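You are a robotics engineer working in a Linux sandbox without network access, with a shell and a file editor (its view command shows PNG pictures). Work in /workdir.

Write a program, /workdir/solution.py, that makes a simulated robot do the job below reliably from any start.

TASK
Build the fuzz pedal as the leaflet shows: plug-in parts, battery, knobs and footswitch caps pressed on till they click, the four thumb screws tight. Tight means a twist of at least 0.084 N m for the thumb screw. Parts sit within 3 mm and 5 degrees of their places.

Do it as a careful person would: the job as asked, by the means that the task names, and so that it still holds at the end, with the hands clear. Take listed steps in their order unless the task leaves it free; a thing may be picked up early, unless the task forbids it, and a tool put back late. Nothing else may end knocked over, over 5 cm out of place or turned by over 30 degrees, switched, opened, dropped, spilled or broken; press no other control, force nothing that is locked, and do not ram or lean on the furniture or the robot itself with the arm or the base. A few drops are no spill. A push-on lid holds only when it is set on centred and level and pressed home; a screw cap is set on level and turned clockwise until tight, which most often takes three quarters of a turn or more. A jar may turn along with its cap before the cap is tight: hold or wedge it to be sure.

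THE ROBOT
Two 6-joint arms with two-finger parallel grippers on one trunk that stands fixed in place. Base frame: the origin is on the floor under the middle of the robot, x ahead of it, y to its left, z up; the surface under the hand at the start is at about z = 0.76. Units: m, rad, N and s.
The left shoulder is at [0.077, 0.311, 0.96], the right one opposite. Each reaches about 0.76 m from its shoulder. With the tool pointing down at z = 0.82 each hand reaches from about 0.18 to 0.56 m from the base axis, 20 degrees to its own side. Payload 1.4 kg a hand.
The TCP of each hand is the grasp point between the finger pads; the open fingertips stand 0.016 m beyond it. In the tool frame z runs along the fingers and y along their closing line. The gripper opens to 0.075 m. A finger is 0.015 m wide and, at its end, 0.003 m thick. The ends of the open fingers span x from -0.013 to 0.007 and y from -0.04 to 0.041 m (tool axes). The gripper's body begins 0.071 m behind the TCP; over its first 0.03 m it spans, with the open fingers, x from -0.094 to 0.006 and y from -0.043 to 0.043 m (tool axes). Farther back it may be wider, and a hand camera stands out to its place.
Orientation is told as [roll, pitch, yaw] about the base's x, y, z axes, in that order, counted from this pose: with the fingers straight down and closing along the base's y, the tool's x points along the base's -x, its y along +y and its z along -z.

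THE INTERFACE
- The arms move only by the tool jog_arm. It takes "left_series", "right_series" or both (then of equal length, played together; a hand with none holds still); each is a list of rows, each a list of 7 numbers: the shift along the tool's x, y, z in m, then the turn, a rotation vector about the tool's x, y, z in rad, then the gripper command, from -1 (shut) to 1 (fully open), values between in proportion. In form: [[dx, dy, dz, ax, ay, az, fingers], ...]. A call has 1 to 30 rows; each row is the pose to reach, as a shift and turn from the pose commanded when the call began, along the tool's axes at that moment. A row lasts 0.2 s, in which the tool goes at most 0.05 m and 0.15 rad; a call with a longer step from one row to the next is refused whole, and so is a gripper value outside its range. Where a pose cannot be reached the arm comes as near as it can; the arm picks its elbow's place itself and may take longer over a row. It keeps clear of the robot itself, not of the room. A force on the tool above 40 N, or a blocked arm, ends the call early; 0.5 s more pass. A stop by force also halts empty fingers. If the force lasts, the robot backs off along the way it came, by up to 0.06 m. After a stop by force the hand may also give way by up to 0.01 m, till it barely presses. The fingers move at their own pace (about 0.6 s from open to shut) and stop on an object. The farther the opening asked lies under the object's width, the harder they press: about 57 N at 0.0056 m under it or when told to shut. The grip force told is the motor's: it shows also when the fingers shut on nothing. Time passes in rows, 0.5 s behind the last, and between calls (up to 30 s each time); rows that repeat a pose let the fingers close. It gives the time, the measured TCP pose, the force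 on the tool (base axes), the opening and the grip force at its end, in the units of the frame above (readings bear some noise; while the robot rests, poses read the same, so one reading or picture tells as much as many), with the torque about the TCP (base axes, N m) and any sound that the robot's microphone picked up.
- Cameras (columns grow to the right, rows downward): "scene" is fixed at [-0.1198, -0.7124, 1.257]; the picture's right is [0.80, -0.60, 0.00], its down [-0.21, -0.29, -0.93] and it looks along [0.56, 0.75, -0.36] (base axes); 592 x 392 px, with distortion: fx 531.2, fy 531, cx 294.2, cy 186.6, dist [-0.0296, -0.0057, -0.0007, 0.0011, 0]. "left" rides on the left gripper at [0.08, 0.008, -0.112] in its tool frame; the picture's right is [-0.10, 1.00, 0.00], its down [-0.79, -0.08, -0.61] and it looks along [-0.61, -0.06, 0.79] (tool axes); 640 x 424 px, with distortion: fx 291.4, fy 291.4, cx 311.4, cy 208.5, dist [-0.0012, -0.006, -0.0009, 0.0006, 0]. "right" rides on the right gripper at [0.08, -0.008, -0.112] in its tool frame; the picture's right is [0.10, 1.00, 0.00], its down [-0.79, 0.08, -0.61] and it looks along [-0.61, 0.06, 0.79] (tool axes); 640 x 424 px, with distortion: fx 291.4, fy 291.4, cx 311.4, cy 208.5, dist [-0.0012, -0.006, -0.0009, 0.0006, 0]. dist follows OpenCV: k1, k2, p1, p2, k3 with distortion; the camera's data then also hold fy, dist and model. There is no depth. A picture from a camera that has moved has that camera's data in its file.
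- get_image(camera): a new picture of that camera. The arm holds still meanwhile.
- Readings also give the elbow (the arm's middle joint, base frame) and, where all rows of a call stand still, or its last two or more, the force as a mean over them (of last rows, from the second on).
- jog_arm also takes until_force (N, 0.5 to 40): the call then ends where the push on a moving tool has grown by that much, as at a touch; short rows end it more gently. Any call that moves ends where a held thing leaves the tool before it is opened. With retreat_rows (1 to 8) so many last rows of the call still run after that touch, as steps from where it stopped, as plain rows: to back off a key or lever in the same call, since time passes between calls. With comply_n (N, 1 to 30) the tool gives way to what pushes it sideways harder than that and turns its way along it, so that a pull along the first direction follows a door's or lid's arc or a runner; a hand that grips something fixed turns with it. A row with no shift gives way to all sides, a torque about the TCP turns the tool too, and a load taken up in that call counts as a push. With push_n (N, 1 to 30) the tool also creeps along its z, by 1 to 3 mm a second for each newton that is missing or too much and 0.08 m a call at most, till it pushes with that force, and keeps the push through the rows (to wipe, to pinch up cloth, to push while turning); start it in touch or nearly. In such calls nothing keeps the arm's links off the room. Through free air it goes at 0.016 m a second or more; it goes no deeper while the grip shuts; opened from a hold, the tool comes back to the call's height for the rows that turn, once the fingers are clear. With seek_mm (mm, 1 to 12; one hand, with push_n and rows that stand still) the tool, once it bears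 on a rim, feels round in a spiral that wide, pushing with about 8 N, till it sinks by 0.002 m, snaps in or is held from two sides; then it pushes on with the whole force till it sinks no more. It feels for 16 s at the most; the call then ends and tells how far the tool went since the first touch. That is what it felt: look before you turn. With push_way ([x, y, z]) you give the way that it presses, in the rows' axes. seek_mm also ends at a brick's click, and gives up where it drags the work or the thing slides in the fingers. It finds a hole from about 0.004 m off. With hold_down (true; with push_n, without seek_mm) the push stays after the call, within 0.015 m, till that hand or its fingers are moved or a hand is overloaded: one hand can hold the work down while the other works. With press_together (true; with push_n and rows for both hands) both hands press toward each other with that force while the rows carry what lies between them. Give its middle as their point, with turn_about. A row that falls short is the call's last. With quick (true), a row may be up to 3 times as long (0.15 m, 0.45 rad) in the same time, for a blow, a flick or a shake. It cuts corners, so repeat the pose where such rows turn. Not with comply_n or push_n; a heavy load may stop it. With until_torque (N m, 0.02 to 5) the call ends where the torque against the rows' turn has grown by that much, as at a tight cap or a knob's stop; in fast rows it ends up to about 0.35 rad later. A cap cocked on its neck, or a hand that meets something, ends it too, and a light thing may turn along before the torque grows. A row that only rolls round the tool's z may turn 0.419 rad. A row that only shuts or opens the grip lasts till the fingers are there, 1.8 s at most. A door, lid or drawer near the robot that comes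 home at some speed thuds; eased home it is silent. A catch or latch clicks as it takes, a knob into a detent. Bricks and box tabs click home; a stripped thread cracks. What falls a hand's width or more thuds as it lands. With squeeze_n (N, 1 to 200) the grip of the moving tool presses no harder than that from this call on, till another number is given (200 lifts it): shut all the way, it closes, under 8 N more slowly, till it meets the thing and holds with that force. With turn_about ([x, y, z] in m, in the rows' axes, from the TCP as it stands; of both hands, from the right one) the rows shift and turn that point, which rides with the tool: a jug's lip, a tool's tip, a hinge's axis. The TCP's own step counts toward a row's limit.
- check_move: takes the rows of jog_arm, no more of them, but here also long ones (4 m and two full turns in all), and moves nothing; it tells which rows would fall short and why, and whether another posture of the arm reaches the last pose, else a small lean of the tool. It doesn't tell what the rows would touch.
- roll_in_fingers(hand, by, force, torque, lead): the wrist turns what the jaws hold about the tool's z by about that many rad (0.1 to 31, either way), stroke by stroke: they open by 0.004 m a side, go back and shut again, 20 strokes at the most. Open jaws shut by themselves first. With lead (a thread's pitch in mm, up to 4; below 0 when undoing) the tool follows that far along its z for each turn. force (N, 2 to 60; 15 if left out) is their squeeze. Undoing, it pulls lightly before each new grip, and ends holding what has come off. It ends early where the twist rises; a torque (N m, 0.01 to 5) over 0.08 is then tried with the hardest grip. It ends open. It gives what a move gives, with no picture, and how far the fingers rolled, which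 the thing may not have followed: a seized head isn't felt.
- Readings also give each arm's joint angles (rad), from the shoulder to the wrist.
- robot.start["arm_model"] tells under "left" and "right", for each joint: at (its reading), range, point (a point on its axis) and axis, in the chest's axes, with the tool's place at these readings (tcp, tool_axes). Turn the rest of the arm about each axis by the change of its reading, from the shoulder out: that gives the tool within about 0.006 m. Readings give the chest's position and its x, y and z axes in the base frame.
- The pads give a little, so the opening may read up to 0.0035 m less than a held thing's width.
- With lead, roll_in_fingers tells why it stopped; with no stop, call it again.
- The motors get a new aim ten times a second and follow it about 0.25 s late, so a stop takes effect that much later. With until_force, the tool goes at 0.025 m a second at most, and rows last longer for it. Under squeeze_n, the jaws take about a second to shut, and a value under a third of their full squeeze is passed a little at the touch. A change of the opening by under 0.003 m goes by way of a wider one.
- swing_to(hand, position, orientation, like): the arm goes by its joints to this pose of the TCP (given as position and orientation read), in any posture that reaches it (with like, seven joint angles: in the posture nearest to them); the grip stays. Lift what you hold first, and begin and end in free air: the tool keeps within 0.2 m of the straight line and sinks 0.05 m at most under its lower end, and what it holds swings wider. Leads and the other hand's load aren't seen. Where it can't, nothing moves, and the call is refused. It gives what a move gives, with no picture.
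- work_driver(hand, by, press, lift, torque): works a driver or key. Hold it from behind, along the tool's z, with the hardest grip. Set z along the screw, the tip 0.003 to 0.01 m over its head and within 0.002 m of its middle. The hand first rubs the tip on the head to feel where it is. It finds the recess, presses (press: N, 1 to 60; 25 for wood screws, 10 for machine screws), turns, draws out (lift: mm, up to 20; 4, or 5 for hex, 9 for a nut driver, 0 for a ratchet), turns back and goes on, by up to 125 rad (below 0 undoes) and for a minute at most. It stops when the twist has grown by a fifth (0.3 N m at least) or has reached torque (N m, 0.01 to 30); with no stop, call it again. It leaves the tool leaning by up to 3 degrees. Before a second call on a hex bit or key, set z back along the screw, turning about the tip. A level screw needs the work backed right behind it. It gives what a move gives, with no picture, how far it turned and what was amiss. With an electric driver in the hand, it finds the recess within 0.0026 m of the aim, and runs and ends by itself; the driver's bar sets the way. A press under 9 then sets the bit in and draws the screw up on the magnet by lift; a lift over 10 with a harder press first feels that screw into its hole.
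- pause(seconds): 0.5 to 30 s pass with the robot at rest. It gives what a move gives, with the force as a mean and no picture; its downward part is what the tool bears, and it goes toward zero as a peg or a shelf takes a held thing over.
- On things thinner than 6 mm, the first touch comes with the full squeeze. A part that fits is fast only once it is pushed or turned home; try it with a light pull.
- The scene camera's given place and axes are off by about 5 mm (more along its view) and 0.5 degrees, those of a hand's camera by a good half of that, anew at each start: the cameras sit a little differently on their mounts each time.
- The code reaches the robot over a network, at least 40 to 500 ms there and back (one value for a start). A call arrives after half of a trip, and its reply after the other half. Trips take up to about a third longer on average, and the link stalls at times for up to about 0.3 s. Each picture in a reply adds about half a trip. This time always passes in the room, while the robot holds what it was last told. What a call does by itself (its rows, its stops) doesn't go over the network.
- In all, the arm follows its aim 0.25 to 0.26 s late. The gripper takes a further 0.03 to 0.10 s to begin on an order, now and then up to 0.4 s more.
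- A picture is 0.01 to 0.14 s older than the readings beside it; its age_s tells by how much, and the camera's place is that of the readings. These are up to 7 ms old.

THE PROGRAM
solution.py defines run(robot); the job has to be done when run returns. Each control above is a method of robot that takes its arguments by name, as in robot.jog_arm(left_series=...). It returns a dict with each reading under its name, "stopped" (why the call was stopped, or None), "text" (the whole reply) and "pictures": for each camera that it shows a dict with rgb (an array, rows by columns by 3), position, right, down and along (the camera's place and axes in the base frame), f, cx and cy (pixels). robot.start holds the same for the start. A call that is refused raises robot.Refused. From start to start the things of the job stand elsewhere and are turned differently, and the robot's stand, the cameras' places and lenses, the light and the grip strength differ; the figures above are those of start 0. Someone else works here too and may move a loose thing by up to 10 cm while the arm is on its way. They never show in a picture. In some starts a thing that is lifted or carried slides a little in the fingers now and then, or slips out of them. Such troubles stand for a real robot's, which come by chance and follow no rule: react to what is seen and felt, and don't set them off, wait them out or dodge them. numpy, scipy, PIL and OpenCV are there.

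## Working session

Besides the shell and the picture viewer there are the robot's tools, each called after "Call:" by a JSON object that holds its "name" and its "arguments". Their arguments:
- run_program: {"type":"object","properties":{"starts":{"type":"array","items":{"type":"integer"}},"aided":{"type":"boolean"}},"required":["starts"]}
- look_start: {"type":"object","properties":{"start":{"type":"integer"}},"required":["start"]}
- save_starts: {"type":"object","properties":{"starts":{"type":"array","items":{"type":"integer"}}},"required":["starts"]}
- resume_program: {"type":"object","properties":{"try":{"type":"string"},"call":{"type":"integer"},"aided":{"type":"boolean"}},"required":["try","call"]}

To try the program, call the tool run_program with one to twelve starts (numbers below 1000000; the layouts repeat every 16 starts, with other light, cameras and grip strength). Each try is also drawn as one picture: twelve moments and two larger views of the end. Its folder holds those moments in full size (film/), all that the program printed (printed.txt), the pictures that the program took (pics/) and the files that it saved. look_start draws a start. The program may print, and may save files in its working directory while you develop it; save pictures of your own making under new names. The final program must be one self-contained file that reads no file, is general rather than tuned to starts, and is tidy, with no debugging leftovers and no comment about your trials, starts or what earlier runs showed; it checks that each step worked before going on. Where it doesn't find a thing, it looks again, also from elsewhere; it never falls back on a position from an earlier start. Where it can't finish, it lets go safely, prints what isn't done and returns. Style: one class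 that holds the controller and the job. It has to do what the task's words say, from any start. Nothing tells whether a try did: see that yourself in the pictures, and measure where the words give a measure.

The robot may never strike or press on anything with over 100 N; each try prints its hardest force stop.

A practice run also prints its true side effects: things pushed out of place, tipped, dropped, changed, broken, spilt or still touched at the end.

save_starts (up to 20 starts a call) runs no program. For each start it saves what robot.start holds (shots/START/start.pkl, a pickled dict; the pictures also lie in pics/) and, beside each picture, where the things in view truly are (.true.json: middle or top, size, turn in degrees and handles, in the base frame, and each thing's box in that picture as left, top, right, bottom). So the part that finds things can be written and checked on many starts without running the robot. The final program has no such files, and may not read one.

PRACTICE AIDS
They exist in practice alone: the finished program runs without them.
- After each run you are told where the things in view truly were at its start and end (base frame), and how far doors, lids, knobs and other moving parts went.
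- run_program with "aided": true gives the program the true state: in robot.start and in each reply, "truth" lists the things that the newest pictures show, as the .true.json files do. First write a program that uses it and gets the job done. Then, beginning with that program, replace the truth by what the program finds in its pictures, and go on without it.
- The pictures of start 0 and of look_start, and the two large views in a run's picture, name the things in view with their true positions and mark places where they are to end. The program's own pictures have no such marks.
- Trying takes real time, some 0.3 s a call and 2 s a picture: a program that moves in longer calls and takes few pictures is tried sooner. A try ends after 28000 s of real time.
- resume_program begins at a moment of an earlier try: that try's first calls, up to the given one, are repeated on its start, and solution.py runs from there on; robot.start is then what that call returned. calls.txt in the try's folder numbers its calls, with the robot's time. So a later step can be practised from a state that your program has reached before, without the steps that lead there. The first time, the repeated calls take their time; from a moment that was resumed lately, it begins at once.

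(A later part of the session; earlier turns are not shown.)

Call:
{"name": "resume_program", "arguments": {"try": "011_start1", "call": 56}}

```text
start 1: the program ran to its end; ended at 362 s after 99 calls; force stops 0; side effects: none; picture: runs/013_start1/film.png
truly, at the start (base frame, m): circuit board middle [0.618, 0.178, 0.817], turned -90.0 degrees; pedal face panel middle [0.606, -0.218, 0.805], turned -90.0 degrees; transistor middle [0.476, 0.261, 0.793], turned -51.0 degrees; transistor middle [0.52, 0.167, 0.793], turned 82.0 degrees; capacitor middle [0.581, 0.097, 0.795], turned -20.0 degrees; capacitor middle [0.468, 0.217, 0.795], turned 33.0 degrees; amplifier chip middle [0.489, 0.178, 0.792], turned -90.0 degrees; relay middle [0.627, 0.099, 0.794], turned 63.0 degrees; pedal battery middle [0.538, 0.218, 0.795], turned -86.0 degrees; thumb screw middle [0.475, -0.133, 0.795], turned -81.0 degrees; thumb screw middle [0.465, -0.177, 0.795], turned -8.0 degrees; thumb screw middle [0.477, -0.242, 0.796], turned 180.0 degrees; thumb screw middle [0.477, -0.29, 0.796], turned 180.0 degrees; pedal knob middle [0.516, -0.146, 0.794], turned -90.0 degrees; pedal knob middle [0.516, -0.218, 0.794], turned -40.0 degrees; pedal knob middle [0.516, -0.29, 0.794], turned 10.0 degrees
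truly, at the end (base frame, m): circuit board middle [0.361, -0.039, 0.792], turned -88.0 degrees; pedal face panel middle [0.606, -0.218, 0.805], turned -90.0 degrees; transistor middle [0.476, 0.261, 0.793], turned -51.0 degrees; transistor middle [0.52, 0.167, 0.793], turned 82.0 degrees; capacitor middle [0.581, 0.097, 0.795], turned -20.0 degrees; capacitor middle [0.341, 0.004, 0.782], turned 138.0 degrees; amplifier chip middle [0.489, 0.178, 0.792], turned -90.0 degrees; relay middle [0.627, 0.099, 0.794], turned 63.0 degrees; pedal battery middle [0.538, 0.218, 0.795], turned -86.0 degrees; thumb screw middle [0.475, -0.133, 0.795], turned -81.0 degrees; thumb screw middle [0.465, -0.177, 0.795], turned -8.0 degrees; thumb screw middle [0.477, -0.242, 0.796], turned 180.0 degrees; thumb screw middle [0.477, -0.29, 0.796], turned 180.0 degrees; pedal knob middle [0.516, -0.146, 0.794], turned -90.0 degrees; pedal knob middle [0.516, -0.29, 0.794], turned 10.0 degrees; footswitch cap middle [0.516, -0.254, 0.791], turned -90.0 degrees
plan True contact [22.33  0.    8.5 ] lean 37.53612601994023
gripped 0.0109 True board s0.65 n472 sur3.3
in hand board s0.63 n453 sur1.7 [-0.65  0.09 -0.17  0.04 -1.17  2.98]
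  look enclosure s0.57 n278 sur5.6 board s0.63 n453 sur1.3 [-0.87 -1.71 18.62] [-0.4  0.4 -0.4]
  settle True 6 [ 0.03  0.17 13.46] [ 0.   0.  -0.1]
  look enclosure s0.60 n271 sur4.5 board s0.63 n452 sur0.8 [ 0.59  0.65 13.35] [ 0.3  0.  -0.4]
  settle False 7 [-0.79  0.56 10.83] [-0.  -0.1  0.4]
  lower 6 [-1.07 -0.02  6.17] [0.  0.1 0.1] [-1.5  1.5  1. ] 
  lower 2 [-0.96  0.01  2.15] [ 0.2  0.2 -0.1] [-0.7  0.1  2.2] 
  lower -2 [-0.78 -0.32  1.89] [ 0.1  0.1 -0.2] [-2.   0.6  2.9] 
  lower -5 [-0.77 -0.47  1.79] [ 0.1  0.1 -0.2] [-2.2 -0.8  5.1] 
  press 5 [-1.34 -0.31  1.39] [ 0.1  0.3 -0.2] [ 0.5 -1.8  3.5]  0.16]
  press 10 [-2.16  0.28  0.56] [ 0.   0.4 -0.1] [-0.4  0.8  6.8] , 0.15]
  check board s0.71 n451 sur1.8 [-0.37  0.03  1.86] [-0.3 -0.1 -0.2]
  check board s0.65 n388 sur3.9 [ 0.12 -0.1   1.41] [-0.1  0.2 -0.3]
CK 98 board
True [471.88 217.1  786.7 ] yaw -6.8 tilt 2.7 [26, 25, 19, 18, 10]
plan True contact [ 0.    0.   13.15] lean 4.856254937662293
gripped 0.0094 True capacitor s0.67 n39 sur1.6
in hand capacitor s0.43 n20 sur1.0 [ 0.22  0.    0.32  0.58  0.98 -0.07]
  look board s0.62 n371 sur3.6 capacitor s0.33 n18 sur1.2 [-0.5  -3.63 17.7 ] [-0.1 -0.2 -0.3]
  settle False 7 [-0.29 -0.26 10.88] [ 0.1 -0.3 -0.7]
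  look board s0.60 n333 sur4.4 capacitor s0.28 n19 sur1.1 [ 0.85 -2.16 11.42] [-0.  -0.3 -0.7]
  settle False 7 [ 0.07 -0.51  7.27] [ 0.1 -0.1 -0.1]
CK 136 cap over socket
  lower 4 [ 0.2 -1.1  5.3] [-0.1 -0.2 -0.1] [-1.9  1.1  1.4] 
  lower 2 [ 0.37 -1.09  5.01] [-0.2 -0.   0. ] [-1.6  0.8  3.3] 
  lower 0 [ 0.39 -1.12  4.69] [-0.1 -0.  -0. ] [-0.1  0.5  3.6] 
  lower -3 [ 1.15 -1.39  4.7 ] [-0.2 -0.2 -0. ] [-0.4  1.   3.5] 
  press 5 [ 1.09 -1.54  4.68] [-0.2 -0.2 -0. ] [ 0.8 -0.9  5.3] -0.02]
  press 10 [ 0.79 -1.25  4.16] [-0.2 -0.1 -0. ] [ 1.  -1.   8.1] 4, -0.09]
  press 15 [ 0.24 -0.72  3.28] [-0.1 -0.  -0. ] [-0.8  0.3 12.8] , 0.04]
  press 20 [-0.25 -0.26  2.19] [ 0.1  0.2 -0. ] [-1.9  1.7 17.1] , 0.02]
  press 25 [-0.76  0.39  1.13] [0.2 0.3 0. ] [ 1.5 -0.4 23.1]  -0.13]
  press 30 [-2.36  2.38 -2.51] [ 0.8  0.7 -0. ] [-2.   1.1 27.5] , -0.17]
  check capacitor s0.38 n39 sur7.5 [ 1.21 -0.14  4.29] [ 0.1 -0.3  0. ]
  check capacitor s0.70 n28 sur3.6 [ 0.44 -1.84  2.86] [ 2.5 -3.7 -0. ]
CK 155 cap in
```

```bash
cd /workdir/runs/013_start1; cat > /workdir/dev/last.py <<'E'
# crops of the views kept in a checkpoint around a point: last.py run ck name index count
from runner import *
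import glob
b=thaw(glob.glob(f'/workdir/runs/{sys.argv[1]}*/ck{sys.argv[2]}.pkl')[0]); t=b.known(sys.argv[3])[int(sys.argv[4])]; ims=[]; R=float(sys.argv[6]) if len(sys.argv)>6 else 0.025
for v in b.views[-int(sys.argv[5]):]:
    c=apply(t.pose,t.shape.middle); p=project(v,c); r=R*v.focal[0]/np.linalg.norm(c-v.pose[:3,3])
    if inside(v,p): ims.append(overlay(b,v,None,scale=200/r,box=np.r_[p-r,p+r],gam=0.55))
tile(ims,4,'/workdir/v/e.png')
E
cd /workdir/dev; python3 last.py 013 155 capacitor 0 4
```

```text
Traceback (most recent call last):
  File "/workdir/dev/last.py", line 7, in <module>
    if inside(v,p): ims.append(overlay(b,v,None,scale=200/r,box=np.r_[p-r,p+r],gam=0.55))
                               ~~~~~~~^^^^^^^^^^^^^^^^^^^^^^^^^^^^^^^^^^^^^^^^^^^^^^^^^^
  File "/workdir/dev/vis.py", line 12, in overlay
    if box=='auto':
       ^^^^^^^^^^^
ValueError: The truth value of an array with more than one element is ambiguous. Use a.any() or a.all()
```

View /workdir/v/e.png

```text
The path /workdir/v/e.png does not exist. Please provide a valid path.
```

```bash
cd /workdir/dev; sed -i "s/if box=='auto':/if isinstance(box,str):/" vis.py; python3 last.py 013 155 capacitor 0 4
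```

```text
(no output)
```

View /workdir/v/e.png

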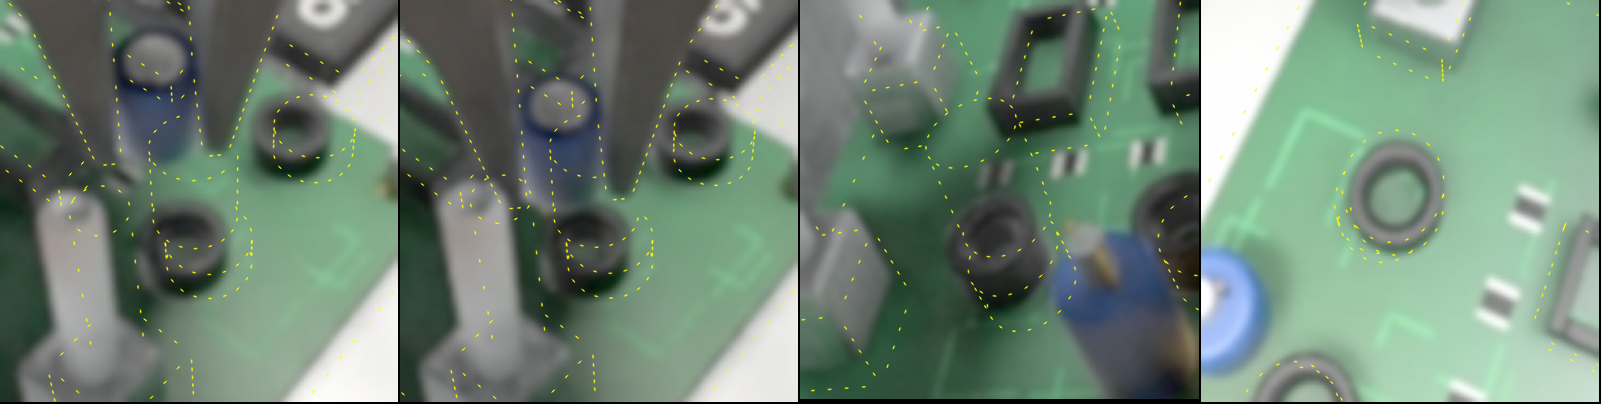

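```bash
cd /workdir/dev; cat >> runner.py <<'E'
def rerun(exp,run,n0,run0,spy=None):
    """replays a resumed run with the same code"""
    import glob
    r=Replay(glob.glob(f'/workdir/runs/{run}*')[0]); b=thaw(glob.glob(f'/workdir/runs/{run0}*/ck{n0}.pkl')[0],r)
    if spy: spy(b)
    try: exp(b)
    except Done as e: print(e)
    return b
E
python3 - <<'E'
from ed import *
sub('/workdir/dev/x4.py',"def run(robot):\n    b=resume(robot,'011',56); h=b.left;","def run(robot): exp(resume(robot,'011',56))\ndef exp(b):\n    h=b.left;")
E
cat > t15.py <<'E'
from runner import *
import x4,io,contextlib
os.chdir('/tmp'); out=[]
def spy(b):
    look,follow=b.look,b.follow; h=b.left
    def l(hh,*t):
        q=joints_for(h.arm,h.read); box=b.T['enclosure']; e=h.errors@b.estimate[h.slot]; rel=inverse(box.pose)@h.pose
        ok=look(hh,*t); d=step_between(rel,inverse(box.pose)@h.pose)[:3]*1000
        out.append(f'{b.robot.n} LOOK creep {((joints_for(h.arm,h.read)-q)*1000).round(1)} err change {((h.errors@b.estimate[h.slot]-e)*1000).round(1)} shift {d}'); return ok
    def f(hh,rs,*a,**k):
        q=h.joints.copy(); r=follow(hh,rs,*a,**k)
        if len(rs)<5: out.append(f'{b.robot.n} want {((rs[-1]-q)*1000).round().astype(int)} got {((h.joints-q)*1000).round().astype(int)} lag {((joints_for(h.arm,h.command)-joints_for(h.arm,h.read))*1000).round().astype(int)}')
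        else: out.append(f'{b.robot.n} far miss {((h.joints-rs[-1])*1000).round().astype(int)}')
        return r
    b.look,b.follow=l,f
with contextlib.redirect_stdout(io.StringIO()): b=rerun(x4.exp,'013',56,'011',spy)
print('\n'.join(o for o in out if 11<=int(o.split()[0])<=29 or 61<=int(o.split()[0])<=82)); print(b.left.lead*1000)
E
python3 t15.py
```

```text
11 LOOK creep [-0.5 -0.4 -0.9  4.  -0.9 -1.7] err change [-0.4  0.8 -2.4  1.   0.6 -0.5] shift [ 1.61 -1.85  0.03]
12 want [  0   9   7 -13 -12  -4] got [  0  13   8 -11  -7  -6] lag [  1   9   5  -9 -11  -3]
13 want [ 0 -6  0  0 -6 -8] got [ 0 -7 -1 -3 -4 -5] lag [  0 -17   0   1  -9  -7]
14 want [0 2 0 0 0 6] got [ 0  6  0 -1  0  7] lag [ 0  8 -1 -1 -2  4]
15 want [ 0 -4  0  0  0  0] got [ 0 -1  0 -2  0  1] lag [  0 -21  -2   1  -3  -1]
16 want [ 0 -2  0  0  0  2] got [ 0 -1  2 -4  0  8] lag [  0 -20  -4   2  -2   0]
17 want [ 0 -2  0  0  0 -3] got [ 0  0  0  2  0 -5] lag [  1 -21   0  -4  -1  -3]
18 want [ 0 -2  0  0  0  0] got [ 0  0 -2  2  0  0] lag [  2 -22   1  -4  -1   0]
19 LOOK creep [-0.5 -1.9  3.1  0.2 -0.  -1. ] err change [ 0.1  0.2  0.2  0.1 -0.1  0.3] shift [ 0.56  0.24 -0.11]
20 want [ -2   4   4  -7  -1 -10] got [ -3   2   8 -14   0 -10] lag [-1 13  2  0 -1 -4]
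21 want [ 0  2  0  0 -4  5] got [ 0  0  2 -3  0  4] lag [  0  13  -5   2 -13   4]
22 want [ 0  0  0  0 -4  3] got [ 0  0 -1  4 -1  0] lag [  1  -5  -1  -4 -12   8]
23 want [ 0  0  0  0 -5 -5] got [ 0  1 -1  5 -2 -7] lag [  0  -6   0  -5 -13  -3]
24 want [ 0  0  0  0 -5 -8] got [0 0 0 0 0 0] lag [ -1  -5  -1  -1 -16 -12]
25 want [ 0  0  0  0 -5 -8] got [ 0  0  0  1 -1 -6] lag [ -1  -5  -2  -2 -16  -8]
26 want [ 0  0  0 -6  0 13] got [ 0  0  0 -3  0 14] lag [-1 -5 -1 -8 -6  3]
27 want [  0   0   0   0  -3 -12] got [  0   0   0   3  -2 -14] lag [  0  -5  -1  -4 -15  -5]
28 want [  2  12   1 -16   4   8] got [  0  11   1 -12   4   5] lag [  5  13  -4 -10   3   7]
29 want [  2  10   4 -16   0   3] got [ 0 10  0 -9  0  3] lag [  5  11   9 -13  -4   4]
61 LOOK creep [-2.8  5.7 -9.5  3.4 -0.5 -3.1] err change [ 0.  -0.   0.1 -0.   0.  -0. ] shift [ 1.52 -0.98  0.6 ]
62 far miss [-5 -1 -4  3 -6 -2]
63 LOOK creep [ -2.9   6.9 -11.9   3.5  -0.   -3.4] err change [-0.4 -0.7  1.3  0.4  1.6  0.4] shift [-0.73 -2.09 -0.29]
64 want [  7   7  21 -24   2   1] got [  4   2  26 -29   2   1] lag [ 5 16 -1  2  5 -2]
65 want [ 0  2  0  0 -8  0] got [  0   5   1   0 -11   0] lag [ 0 10 -5  1 -7 -1]
66 want [ 0 -3  0  0  3  5] got [ 0  0 -2  4  3  5] lag [  0 -21  -1  -2   6   5]
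67 want [ 0 -3  0  0  0 11] got [ 0 -6  0 -1  1 15] lag [ -2 -14  -3   3  -3   1]
68 want [ 0  3  0  0  0 -8] got [  0   3  -1   2  -2 -14] lag [ 2 13 -2  0  1 -1]
69 want [0 0 0 0 2 5] got [0 0 0 1 8 8] lag [-1 -2 -3  1  0  0]
70 want [ 0  0  0  0 -6  0] got [ 0  0  1 -2 -8  0] lag [-1 -1 -5  4 -7 -2]
71 want [ 0  0  0  0  2 -7] got [ 0 -1  0  1  4 -5] lag [ 0  0 -3  1  2 -6]
72 LOOK creep [ -2.5   6.8 -14.    5.9  -0.1  -2.3] err change [-0.5  0.4  0.8 -0.6  0.7  0.4] shift [ 0.94 -1.83  0.68]
73 want [  3   3  13 -13   3  -8] got [  1   0  13 -16   2  -9] lag [ 4 18  3  1  5 -4]
74 want [  0   4   0   0  -3 -15] got [  0   7   0   7  -6 -13] lag [-1 11 -4 -5 -6 -6]
75 want [ 0 -3  0  0  4 38] got [ 0  0  0  6  2 35] lag [  0 -19  -3  -4   5   6]
76 want [ 0 -3  0  0  2 36] got [ 0  0  0  6  2 35] lag [ -1 -20  -3  -3   4   5]
77 want [  0  -2   0 -16   0 -54] got [  0   0  -4  -4   0 -48] lag [ -2 -21   1 -12  -1 -11]
78 want [ 0  0  0  0  0 31] got [ 0 -1  3  0  0 24] lag [ 1 -1 -7  1 -2 11]
79 want [ 0  0  0  0  0 25] got [ 0  0  0  5  0 25] lag [ 0 -2 -4 -4 -1  5]
80 want [  0   0   0 -14   0 -55] got [  0   0   0 -16   0 -56] lag [ 0 -3 -2 -2 -2 -6]
81 want [  2   4   6 -10   3   0] got [  0   1   7 -12   2   0] lag [ 5 16  2  0  6 -1]
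82 want [ 2  7  2 -4  2  0] got [ 2  3 -5  4  3 -1] lag [  3  16   2 -11   3   1]
[[ -4.96 -19.9   -8.64  -5.08  -6.71  -5.94]
 [  5.16  14.2    6.96   4.37   5.54   6.49]]
```

```bash
cd /workdir/dev; cat > t16.py <<'E'
from runner import *
import glob
M0=None
for run in ('011','013'):
    calls=read_calls(glob.glob(f'/workdir/runs/{run}*')[0]); last=None
    for i,(n,kw,r) in enumerate(calls):
        if n=='get_image' and kw['camera']=='left' or (n=='start' and M0 is None):
            if n=='start': last=r
            p=r['pictures']['left']; C=frame(p['position'],np.array([p['right'],p['down'],p['along']]).T); M=inverse(PedalBuilder.read_pose(last,'left'))@C
            if M0 is None: M0=M
            if run=='013' or i>40: print(run,i,step_between(M0,M)*1000,last['left_width'],p.get('age_s'),np.round(p['position'],5),last['left_mean force'] if 'left_mean force' in last else '')
        elif n!='get_image': last=r
E
python3 t16.py
```

```text
011 41 [ 0.11  0.03  0.16 -1.5   0.22 -0.1 ] 0.0752 0.092 [ 0.37 -0.01  0.98] [-4.77, 3.65, -1.27]
011 43 [ 0.35  0.23 -0.14 -1.07  0.67  0.76] 0.0116 0.098 [0.42 0.06 0.89] [-1.04, 0.16, 1.36]
011 53 [ 0.49  0.39  0.06 -1.08  1.33 -0.29] 0.0752 0.088 [ 0.23 -0.05  0.92] [-0.03, -0.25, 1.65]
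011 56 [-1.8   2.38 -0.07 -1.19  0.31  1.01] 0.0752 0.089 [ 0.38 -0.01  0.95] [0.43, 0.1, 1.47]
013 4 [ 0.44  0.25 -0.26 -0.91 -0.59  0.66] 0.0201 0.073 [0.5  0.19 0.88] [0.04, -0.14, 1.37]
013 9 [ 0.18  0.01 -0.29 -2.15  1.12 -0.03] 0.0109 0.098 [0.5  0.19 0.88] [-0.67, 0.53, -2.67]
013 11 [ 0.09  0.06 -0.47 -2.11  0.86  0.02] 0.0109 0.087 [ 0.25 -0.04  0.85] [0.16, -0.16, 1.4]
013 19 [ 0.47  0.46 -0.44 -0.65  0.74  0.09] 0.0109 0.094 [ 0.25 -0.04  0.85] [0.88, -1.7, -1.79]
013 39 [ 0.2   0.43  0.23 -0.8   0.86  0.31] 0.075 0.08 [ 0.25 -0.01  0.91] [-0.41, -0.48, 1.67]
013 42 [-1.31  1.99 -0.18 -1.57 -0.69  0.98] 0.075 0.073 [ 0.39 -0.01  0.95] [0.37, -0.17, 1.41]
013 44 [-1.36  1.15  0.14 -0.21  0.47  0.72] 0.075 0.085 [0.46 0.26 0.93] [0.35, -0.11, 2.06]
013 46 [-0.97  0.14 -0.39 -0.65  1.77 -0.1 ] 0.075 0.095 [0.36 0.31 0.87] [0.42, 0.0, 1.22]
013 49 [ 0.49  2.05 -0.26 -0.86  1.28  1.28] 0.075 0.082 [0.38 0.16 0.9 ] [0.21, -0.18, 2.34]
013 53 [-1.72  0.91 -0.02 -0.11  0.11  1.27] 0.0193 0.081 [0.46 0.31 0.93] [0.58, 0.21, 1.39]
013 61 [-1.67  0.86  0.17 -0.33  0.29 -0.3 ] 0.0093 0.105 [0.46 0.31 0.94] [-0.22, 0.32, -2.02]
013 63 [-1.43  1.77  0.28 -0.96 -0.08 -0.33] 0.0093 0.088 [0.43 0.06 0.91] [-0.41, 0.92, 1.41]
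013 72 [-1.34  2.06 -0.25 -0.82  0.01  0.34] 0.0093 0.089 [0.43 0.06 0.9 ] [-0.94, 0.98, -0.27]
013 96 [-0.88  0.47  0.3  -2.76 -0.83 -0.36] 0.0751 0.097 [0.3  0.08 0.87] [0.57, -0.38, 1.96]
013 99 [ 0.63  0.26 -0.15 -1.4   0.55  0.03] 0.0751 0.081 [ 0.34 -0.02  0.93] [0.31, -0.38, 1.65]
```

```bash
cd /workdir; wc -l src/*.py dev/*.py; ls runs | tail -20
```

```text
   283 src/a_geom.py
   169 src/b_sight.py
    29 src/c_const.py
   157 src/c_kit.py
   229 src/d_belief.py
   160 src/e_find.py
   140 src/f_move.py
   158 src/g_handle.py
   262 dev/a_geom.py
    25 dev/align.py
    41 dev/armfit.py
    32 dev/base.py
     8 dev/build.py
    11 dev/c1.py
    11 dev/cam.py
     9 dev/ed.py
    38 dev/f1.py
    37 dev/f2.py
     8 dev/f3.py
    15 dev/f4.py
    23 dev/fake.py
    15 dev/g1.py
    30 dev/g2.py
    12 dev/g3.py
    54 dev/g4.py
    18 dev/k1.py
    38 dev/kin.py
     8 dev/last.py
    18 dev/m1.py
    43 dev/m2.py
    19 dev/m3.py
    17 dev/m4.py
    34 dev/m5.py
    16 dev/mont.py
    20 dev/orth.py
     3 dev/prof.py
    87 dev/runner.py
    26 dev/sf.py
    70 dev/sfm.py
    57 dev/shapefit.py
    13 dev/t1.py
    10 dev/t10.py
    27 dev/t11.py
     9 dev/t12.py
    14 dev/t13.py
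    14 dev/t14.py
    17 dev/t15.py
    12 dev/t16.py
    26 dev/t2.py
    23 dev/t3.py
    14 dev/t4.py
    26 dev/t5.py
     9 dev/t6.py
    41 dev/t7.py
    14 dev/t8.py
    42 dev/t9.py
    12 dev/truth.py
    34 dev/vis.py
     5 dev/x1.py
    36 dev/x2.py
    24 dev/x3.py
    34 dev/x4.py
  2886 total
008_start0
008_start1
008_start2
008_start3
008_start4
008_start5
008_start6
008_start7
009_start10
009_start11
009_start12
009_start13
009_start14
009_start15
009_start8
009_start9
010_start1
011_start1
012_start1
013_start1
```

```bash
cd /workdir; cat src/a_geom.py src/c_const.py
```

```text
"""Builds the fuzz pedal with the two arms, guided by the hand cameras."""
import functools
import itertools
from types import SimpleNamespace as Record

import cv2
import numpy as np
from scipy.spatial import ConvexHull
from scipy.spatial.transform import Rotation

MM = 0.001
DEG = np.pi / 180
UP = np.array([0.0, 0.0, 1.0])
TOOL_DOWN = np.diag([-1.0, 1.0, -1.0])


# ---------------------------------------------------------------- geometry
# A pose is a 4 x 4 matrix; a step is a shift and a rotation vector, six numbers in all.

def turn(vector):
    return Rotation.from_rotvec(np.array(vector, float)).as_matrix()


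def turn_of(matrix):
    return Rotation.from_matrix(matrix).as_rotvec()


def about_z(angle):
    return turn(np.multiply.outer(angle, UP))


def about_y(angle):
    return turn(np.multiply.outer(angle, [0, 1, 0]))


def unit(vector):
    return vector / (np.linalg.norm(vector, axis=-1, keepdims=True) + 1e-12)


def ramp(value, low, high):
    return np.clip((value - low) / (high - low), 0, 1)


def wrap(angle, period=2 * np.pi):
    return (angle + period / 2) % period - period / 2


def frame(position=(0, 0, 0), rotation=np.eye(3)):
    pose = np.zeros(np.broadcast_shapes(np.shape(position)[:-1], np.shape(rotation)[:-2]) + (4, 4))
    pose[..., :3, :3], pose[..., :3, 3], pose[..., 3, 3] = rotation, position, 1
    return pose


def inverse(pose):
    return np.linalg.inv(pose)


def apply(pose, points):
    return np.asarray(points) @ pose[:3, :3].T + pose[:3, 3]


def shifted(pose, shift):
    return frame(pose[..., :3, 3] + shift, pose[..., :3, :3])


def nudged(pose, step):
    """The pose shifted by step[:3] and turned about its own origin by step[3:]."""
    return frame(pose[:3, 3] + step[..., :3], turn(step[..., 3:]) @ pose[:3, :3])


def step_between(start, end):
    return np.r_[end[:3, 3] - start[:3, 3], turn_of(end[:3, :3] @ start[:3, :3].T)]


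def yaw_of(pose):
    return np.arctan2(pose[1, 0], pose[0, 0])


def tilt_of(pose):
    return np.arccos(np.clip(pose[2, 2], -1, 1))


def leaning(yaw, lean):
    """The tool's axes when its fingers point down and lean toward the heading yaw."""
    return about_z(yaw) @ about_y(-np.asarray(lean)) @ TOOL_DOWN


def carried(lever=(0, 0, 0), axes=np.eye(3)):
    """How a step, given along the axes, moves a frame that rides at the lever's end."""
    x, y, z = lever
    jacobian = np.zeros((6, 6))
    jacobian[:3, :3] = jacobian[3:, 3:] = axes
    jacobian[:3, 3:] = np.array([[0, z, -y], [-z, 0, x], [y, -x, 0]]) @ axes
    return jacobian


def doubt(across, height, tilt, yaw):
    """The covariance of a step, from spreads in millimetres and degrees."""
    return np.diag(np.square([across * MM, across * MM, height * MM, tilt * DEG, tilt * DEG, yaw * DEG]))


# ---------------------------------------------------------------- shapes
# A shape is made of convex solids, which hide and block things, and of marks: points on its
# edges, each with its direction, the signed radius if it is on a cylinder's flank, and the
# edge's length if that is straight. Sizes in mm.

def line(start, end, spacing=3.0):
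    start, end = np.array(start, float), np.array(end, float)
    length = np.linalg.norm(end - start)
    count = int(np.clip(length / spacing + 0.37, 2, 24))
    return [Record(marks=[[*(start + (end - start) * (k + 1) / (count + 1)), *unit(end - start), 0, length]
                          for k in range(count)])]


def path(*corners, spacing=3.0):
    return sum((line(a, b, spacing) for a, b in zip(corners, corners[1:])), [])


def rect(x, y, half_x, half_y, z):
    return path(*[(x + a * half_x, y + b * half_y, z) for a, b in ((1, 1), (-1, 1), (-1, -1), (1, -1), (1, 1))])


def circle(x, y, radius, z):
    angles = np.linspace(0, 2 * np.pi, 10 if radius < 3.7 else 18, endpoint=False)
    return [Record(marks=[[x + radius * np.cos(a), y + radius * np.sin(a), z, -np.sin(a), np.cos(a), 0, 0, 0]
                          for a in angles])]


def solid(corners, colour=None):
    return [Record(corners=np.array(corners, float), colour=colour)]


def block(x, y, half_x, half_y, low, high, colour=None):
    return solid(list(itertools.product((x - half_x, x + half_x), (y - half_y, y + half_y), (low, high))), colour)


def peg(x, y, radius, low, high, colour=None, top_radius=None):
    angles = np.linspace(0, 2 * np.pi, 12, endpoint=False)
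    return solid([(x + r * np.cos(a), y + r * np.sin(a), z)
                  for r, z in ((radius, low), (top_radius or radius, high)) for a in angles], colour)


def box(x, y, half_x, half_y, low, high, colour=None, foot=True):
    parts = block(x, y, half_x, half_y, low, high, colour) + rect(x, y, half_x, half_y, high)
    if high - low > 2.7:
        for a, b in itertools.product((x - half_x, x + half_x), (y - half_y, y + half_y)):
            parts += line((a, b, low), (a, b, high), 2.0)
    return parts + (rect(x, y, half_x, half_y, low) if foot else [])


def cylinder(x, y, radius, low, high, colour=None, foot=True, top_radius=None):
    top_radius = top_radius or radius
    flanks = [[x, y, low + (high - low) * share, 0, 0, 1, side * (radius + (top_radius - radius) * share), 0]
              for share in np.linspace(0, 1, 5 if high - low < 7.3 else 7)[1:-1] for side in (-1, 1)]
    return (peg(x, y, radius, low, high, colour, top_radius) + [Record(marks=flanks)]
            + circle(x, y, top_radius, high) + (circle(x, y, radius, low) if foot else []))


def make_shape(parts):
    marks = np.array([mark for part in parts for mark in getattr(part, "marks", [])], float).reshape(-1, 8)
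    solids = [part for part in parts if hasattr(part, "corners")]
    corners = [part.corners * MM for part in solids]
    planes = np.tile([0.0, 0, 0, -1], (14, len(solids), 1))
    skin = []
    for index, points in enumerate(corners):
        hull = ConvexHull(points)
        faces = np.unique(hull.equations.round(6) + 0.0, axis=0)[:14]
        planes[:len(faces), index] = faces
        touching = np.abs(points @ faces[:, :3].T + faces[:, 3]) < 0.01 * MM
        for a, b in zip(*np.nonzero(np.triu(touching.astype(int) @ touching.T >= 2, 1))):
            count = min(int(np.linalg.norm(points[a] - points[b]) / (3 * MM)) + 2, 26)
            skin.append(np.linspace(points[a], points[b], count))
    every = np.vstack(corners)
    return Record(points=marks[:, :3] * MM, ways=marks[:, 3:6], radii=marks[:, 6] * MM,
                  bold=(marks[:, 7] > 62) | (marks[:, 7] < 62).all(), corners=corners,
                  planes=planes.astype(np.float32), skin=np.unique(np.vstack(skin).round(4), axis=0),
                  colours=[part.colour for part in solids], low=every.min(0), high=every.max(0),
                  middle=(every.min(0) + every.max(0)) / 2, reach=np.linalg.norm(np.ptp(every, axis=0)) / 2)


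def heights_over(shape, points):
    """For each face of each of the shape's solids, the height of each point over it."""
    faces = shape.planes.reshape(-1, 4)
    return (faces[:, :3] @ points.T.astype(np.float32) + faces[:, 3:]).reshape(*shape.planes.shape[:2], -1)


def hidden_by(shape, points, eye, margin=-0.15 * MM):
    """Which of the points the shape, grown by the margin, hides from the eye (all in the shape's frame)."""
    heights = heights_over(shape, np.vstack([eye, points])) - np.float32(margin)
    heights = heights[:, ~(heights > 0).all(2).any(0)]
    rate = heights[..., :1] - heights[..., 1:] + np.float32(1e-9)
    cut = -heights[..., 1:] / rate
    return (np.where(rate < 0, cut, 0).max(0) < np.where(rate >= 0, cut, 1).min(0)).any(0)


def clearance(shape, points, enough):
    """About how far the nearest of the points (in the shape's frame) is from the shape."""
    near = points[((points > shape.low - enough) & (points < shape.high + enough)).all(1)]
    return min(heights_over(shape, near).max(0).min(), enough) if len(near) else enough


def gap_between(first, first_pose, second, second_pose, enough):
    relative = inverse(first_pose) @ second_pose
    if np.linalg.norm(apply(relative, second.middle) - first.middle) > first.reach + second.reach + enough:
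        return enough
    return min(clearance(first, apply(relative, second.skin), enough),
               clearance(second, apply(inverse(relative), first.skin), enough))


# ---------------------------------------------------------------- arms
# Joints, as counted here: azimuth, three pitches, the wrist's sideways tilt and its roll.

def make_arm(start, side):
    model = start["arm_model"][side]
    at, limits, points, axes = (np.array(model[key])[[0, 1, 3, 4, 5, 6]] for key in ("at", "range", "point", "axis"))
    points = points + start["chest position"]
    tool = frame(np.add(model["tcp"], start["chest position"]), turn(turn_of(np.array(model["tool_axes"]).T)))
    wrist = points[4] + axes[4] * ((points[5] - points[4]) @ axes[4])
    arm = Record(base=np.r_[points[0, :2], points[1, 2]], offset=np.linalg.norm(points[1, :2] - points[0, :2]),
                 links=np.linalg.norm(np.diff([*points[1:4], wrist], axis=0), axis=1),
                 wrist=apply(inverse(tool), wrist))
    joints = joints_for(arm, tool)
    signs = np.sign((arm_axes(arm, joints)[1] * axes).sum(1))
    arm.limits = np.sort(joints[:, None] + signs[:, None] * (limits - at[:, None]), axis=1)
    return arm


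def arm_points(arm, joints):
    """Shoulder, elbow, the forearm's end and the wrist."""
    out = about_z(joints[..., 0])[..., 0]
    points = [arm.base + out * arm.offset]
    for length, pitch in zip(arm.links, np.cumsum(joints[..., 1:4], -1).T):
        points.append(points[-1] + length * (out * np.sin(pitch)[..., None] + UP * np.cos(pitch)[..., None]))
    return points


def tool_pose(arm, joints):
    angles = np.stack([joints[..., 1:4].sum(-1), joints[..., 4], joints[..., 5]], -1)
    rotation = about_z(joints[..., 0]) @ Rotation.from_euler("YXZ", angles).as_matrix()
    return frame(arm_points(arm, joints)[-1] - rotation @ arm.wrist, rotation)


def joints_for(arm, pose):
    """The joints that give the tool this pose; where it is out of reach, the elbow comes out straight."""
    wrist = pose[..., :3, 3] + pose[..., :3, :3] @ arm.wrist - arm.base
    azimuth = np.arctan2(wrist[..., 1], wrist[..., 0])
    local = about_z(-azimuth) @ pose[..., :3, :3]
    pitch = np.arctan2(local[..., 0, 2], local[..., 2, 2]) % (2 * np.pi)
    upper, fore, last = arm.links
    out = np.hypot(wrist[..., 0], wrist[..., 1]) - arm.offset - last * np.sin(pitch)
    up = wrist[..., 2] - last * np.cos(pitch)
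    elbow = np.arccos(np.clip((out ** 2 + up ** 2 - upper ** 2 - fore ** 2) / (2 * upper * fore), -1, 1))
    shoulder = np.arctan2(out, up) - np.arctan2(fore * np.sin(elbow), upper + fore * np.cos(elbow))
    return np.stack([azimuth, shoulder, elbow, pitch - shoulder - elbow,
                     -np.arcsin(np.clip(local[..., 1, 2], -1, 1)), np.arctan2(local[..., 1, 0], local[..., 1, 1])], -1)


def joint_room(arm, joints):
    """The least angle left to a joint's stop; a nearly straight elbow counts as one."""
    room = np.minimum(joints - arm.limits[:, 0], arm.limits[:, 1] - joints)
    return np.minimum(room.min(-1), joints[..., 2] - 0.4)


def arm_axes(arm, joints):
    """A point on each joint's axis, and that axis."""
    points = arm_points(arm, joints)
    plane = about_z(joints[0])
    axes = [UP, *[plane[:, 1]] * 3, (plane @ about_y(joints[1:4].sum()))[:, 0], tool_pose(arm, joints)[:3, 2]]
    return np.array([arm.base, *points, points[-1]]), np.array(axes)


def arm_jacobian(arm, joints, point):
    points, axes = arm_axes(arm, joints)
    return np.vstack([np.cross(axes, point - points).T, axes.T])


def gravity_loads(arm, joints):
    """Roughly the torque (N m) that the arm's weight puts on each joint."""
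    points, axes = arm_axes(arm, joints)
    middles = np.array([*(points[1:3] + points[2:4]) / 2, points[3], points[4],
                        apply(tool_pose(arm, joints), (-0.04, 0, -0.1))])
    torques = np.cross(middles - points[:, None], -9.8 * np.outer([1.4, 0.9, 0.45, 0.4, 0.7], UP))
    return np.triu((torques * axes[:, None]).sum(2), -1).sum(1)


TABLE_HEIGHT = 0.76
WIDEST = 0.075
HEADROOM = 0.097
SIGHT_LINE = np.array([-0.55, 0, 0.835])
JOINT_OFFSET = np.array([0.03, 0.02, 0.02, 0.045, 0.04, 0.045])
JOINT_SLACK = np.array([0.9, 0.8, 0.9, 1.0, 0.9, 0.6]) * 1e-3
JOINT_PLAY = np.array([2.85, 0.8, 0.6, 0.1, 0.6, 0.85]) * 1e-3
JOINT_SAG = np.array([0, 1.3, 2.7, 3.5, 3.5, 0]) * 1e-3
JOINT_SAG_DOUBT = np.array([0.01, 0.6, 1.8, 5, 4, 0.01]) * 1e-3
JOINT_FRICTION = np.array([3.8, 15, 9.5, 7, 5, 6.5]) * 1e-3
JOINT_STIFFNESS = np.array([80.0, 80, 80, 10, 10, 10])
LEAST_JOINT_STEP = np.array([1, 1.2, 2.5, 2.5, 1.5, 2]) * 1e-3
VIEWS_KEPT = 8
FINGER_END = 15.6
MAP_CORNER, MAP_SIZE = np.array([0.1, -0.55]), (700, 1100)
# The room that the gripper is given, sideways and below in mm: least at the fingertips, most at its body.
MARGINS = ((1, 0.4), (2.5, 1.8), (4.5, 4.5), (7, 8))
# The large things, each with its height over the table as the kit is laid out.
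DECKS = {"board": 0.038, "panel": 0.0412, "enclosure": 0.0, "parts tray": 0.026, "panel tray": 0.026}
LANDMARKS = ("board", "panel", "enclosure")

# A colour as log(red / green) and log(blue / green), the least share of that, and its width.
HUES = {"green": (-1.05, -0.55, 0.5, 0.3), "purple": (0.8, 0.95, 0.5, 0.3), "blue": (-0.35, 0.6, 0.42, 0.25),
        "orange": (0.63, -0.95, 0.72, 0.16), "gold": (0.29, -0.9, 0.62, 0.13), "red": (1.45, -0.15, 0.55, 0.35)}
# For a colour that shadows or the mat may share: the sureness from which it counts, its cap and its weight.
COLOUR_WORTH = {"black": (0.25, 0.5, 1), "pins": (0.3, 0.9, 2), "silver": (0.1, 1, 0.4)}
UPRIGHT_BONUS = 3.0
```

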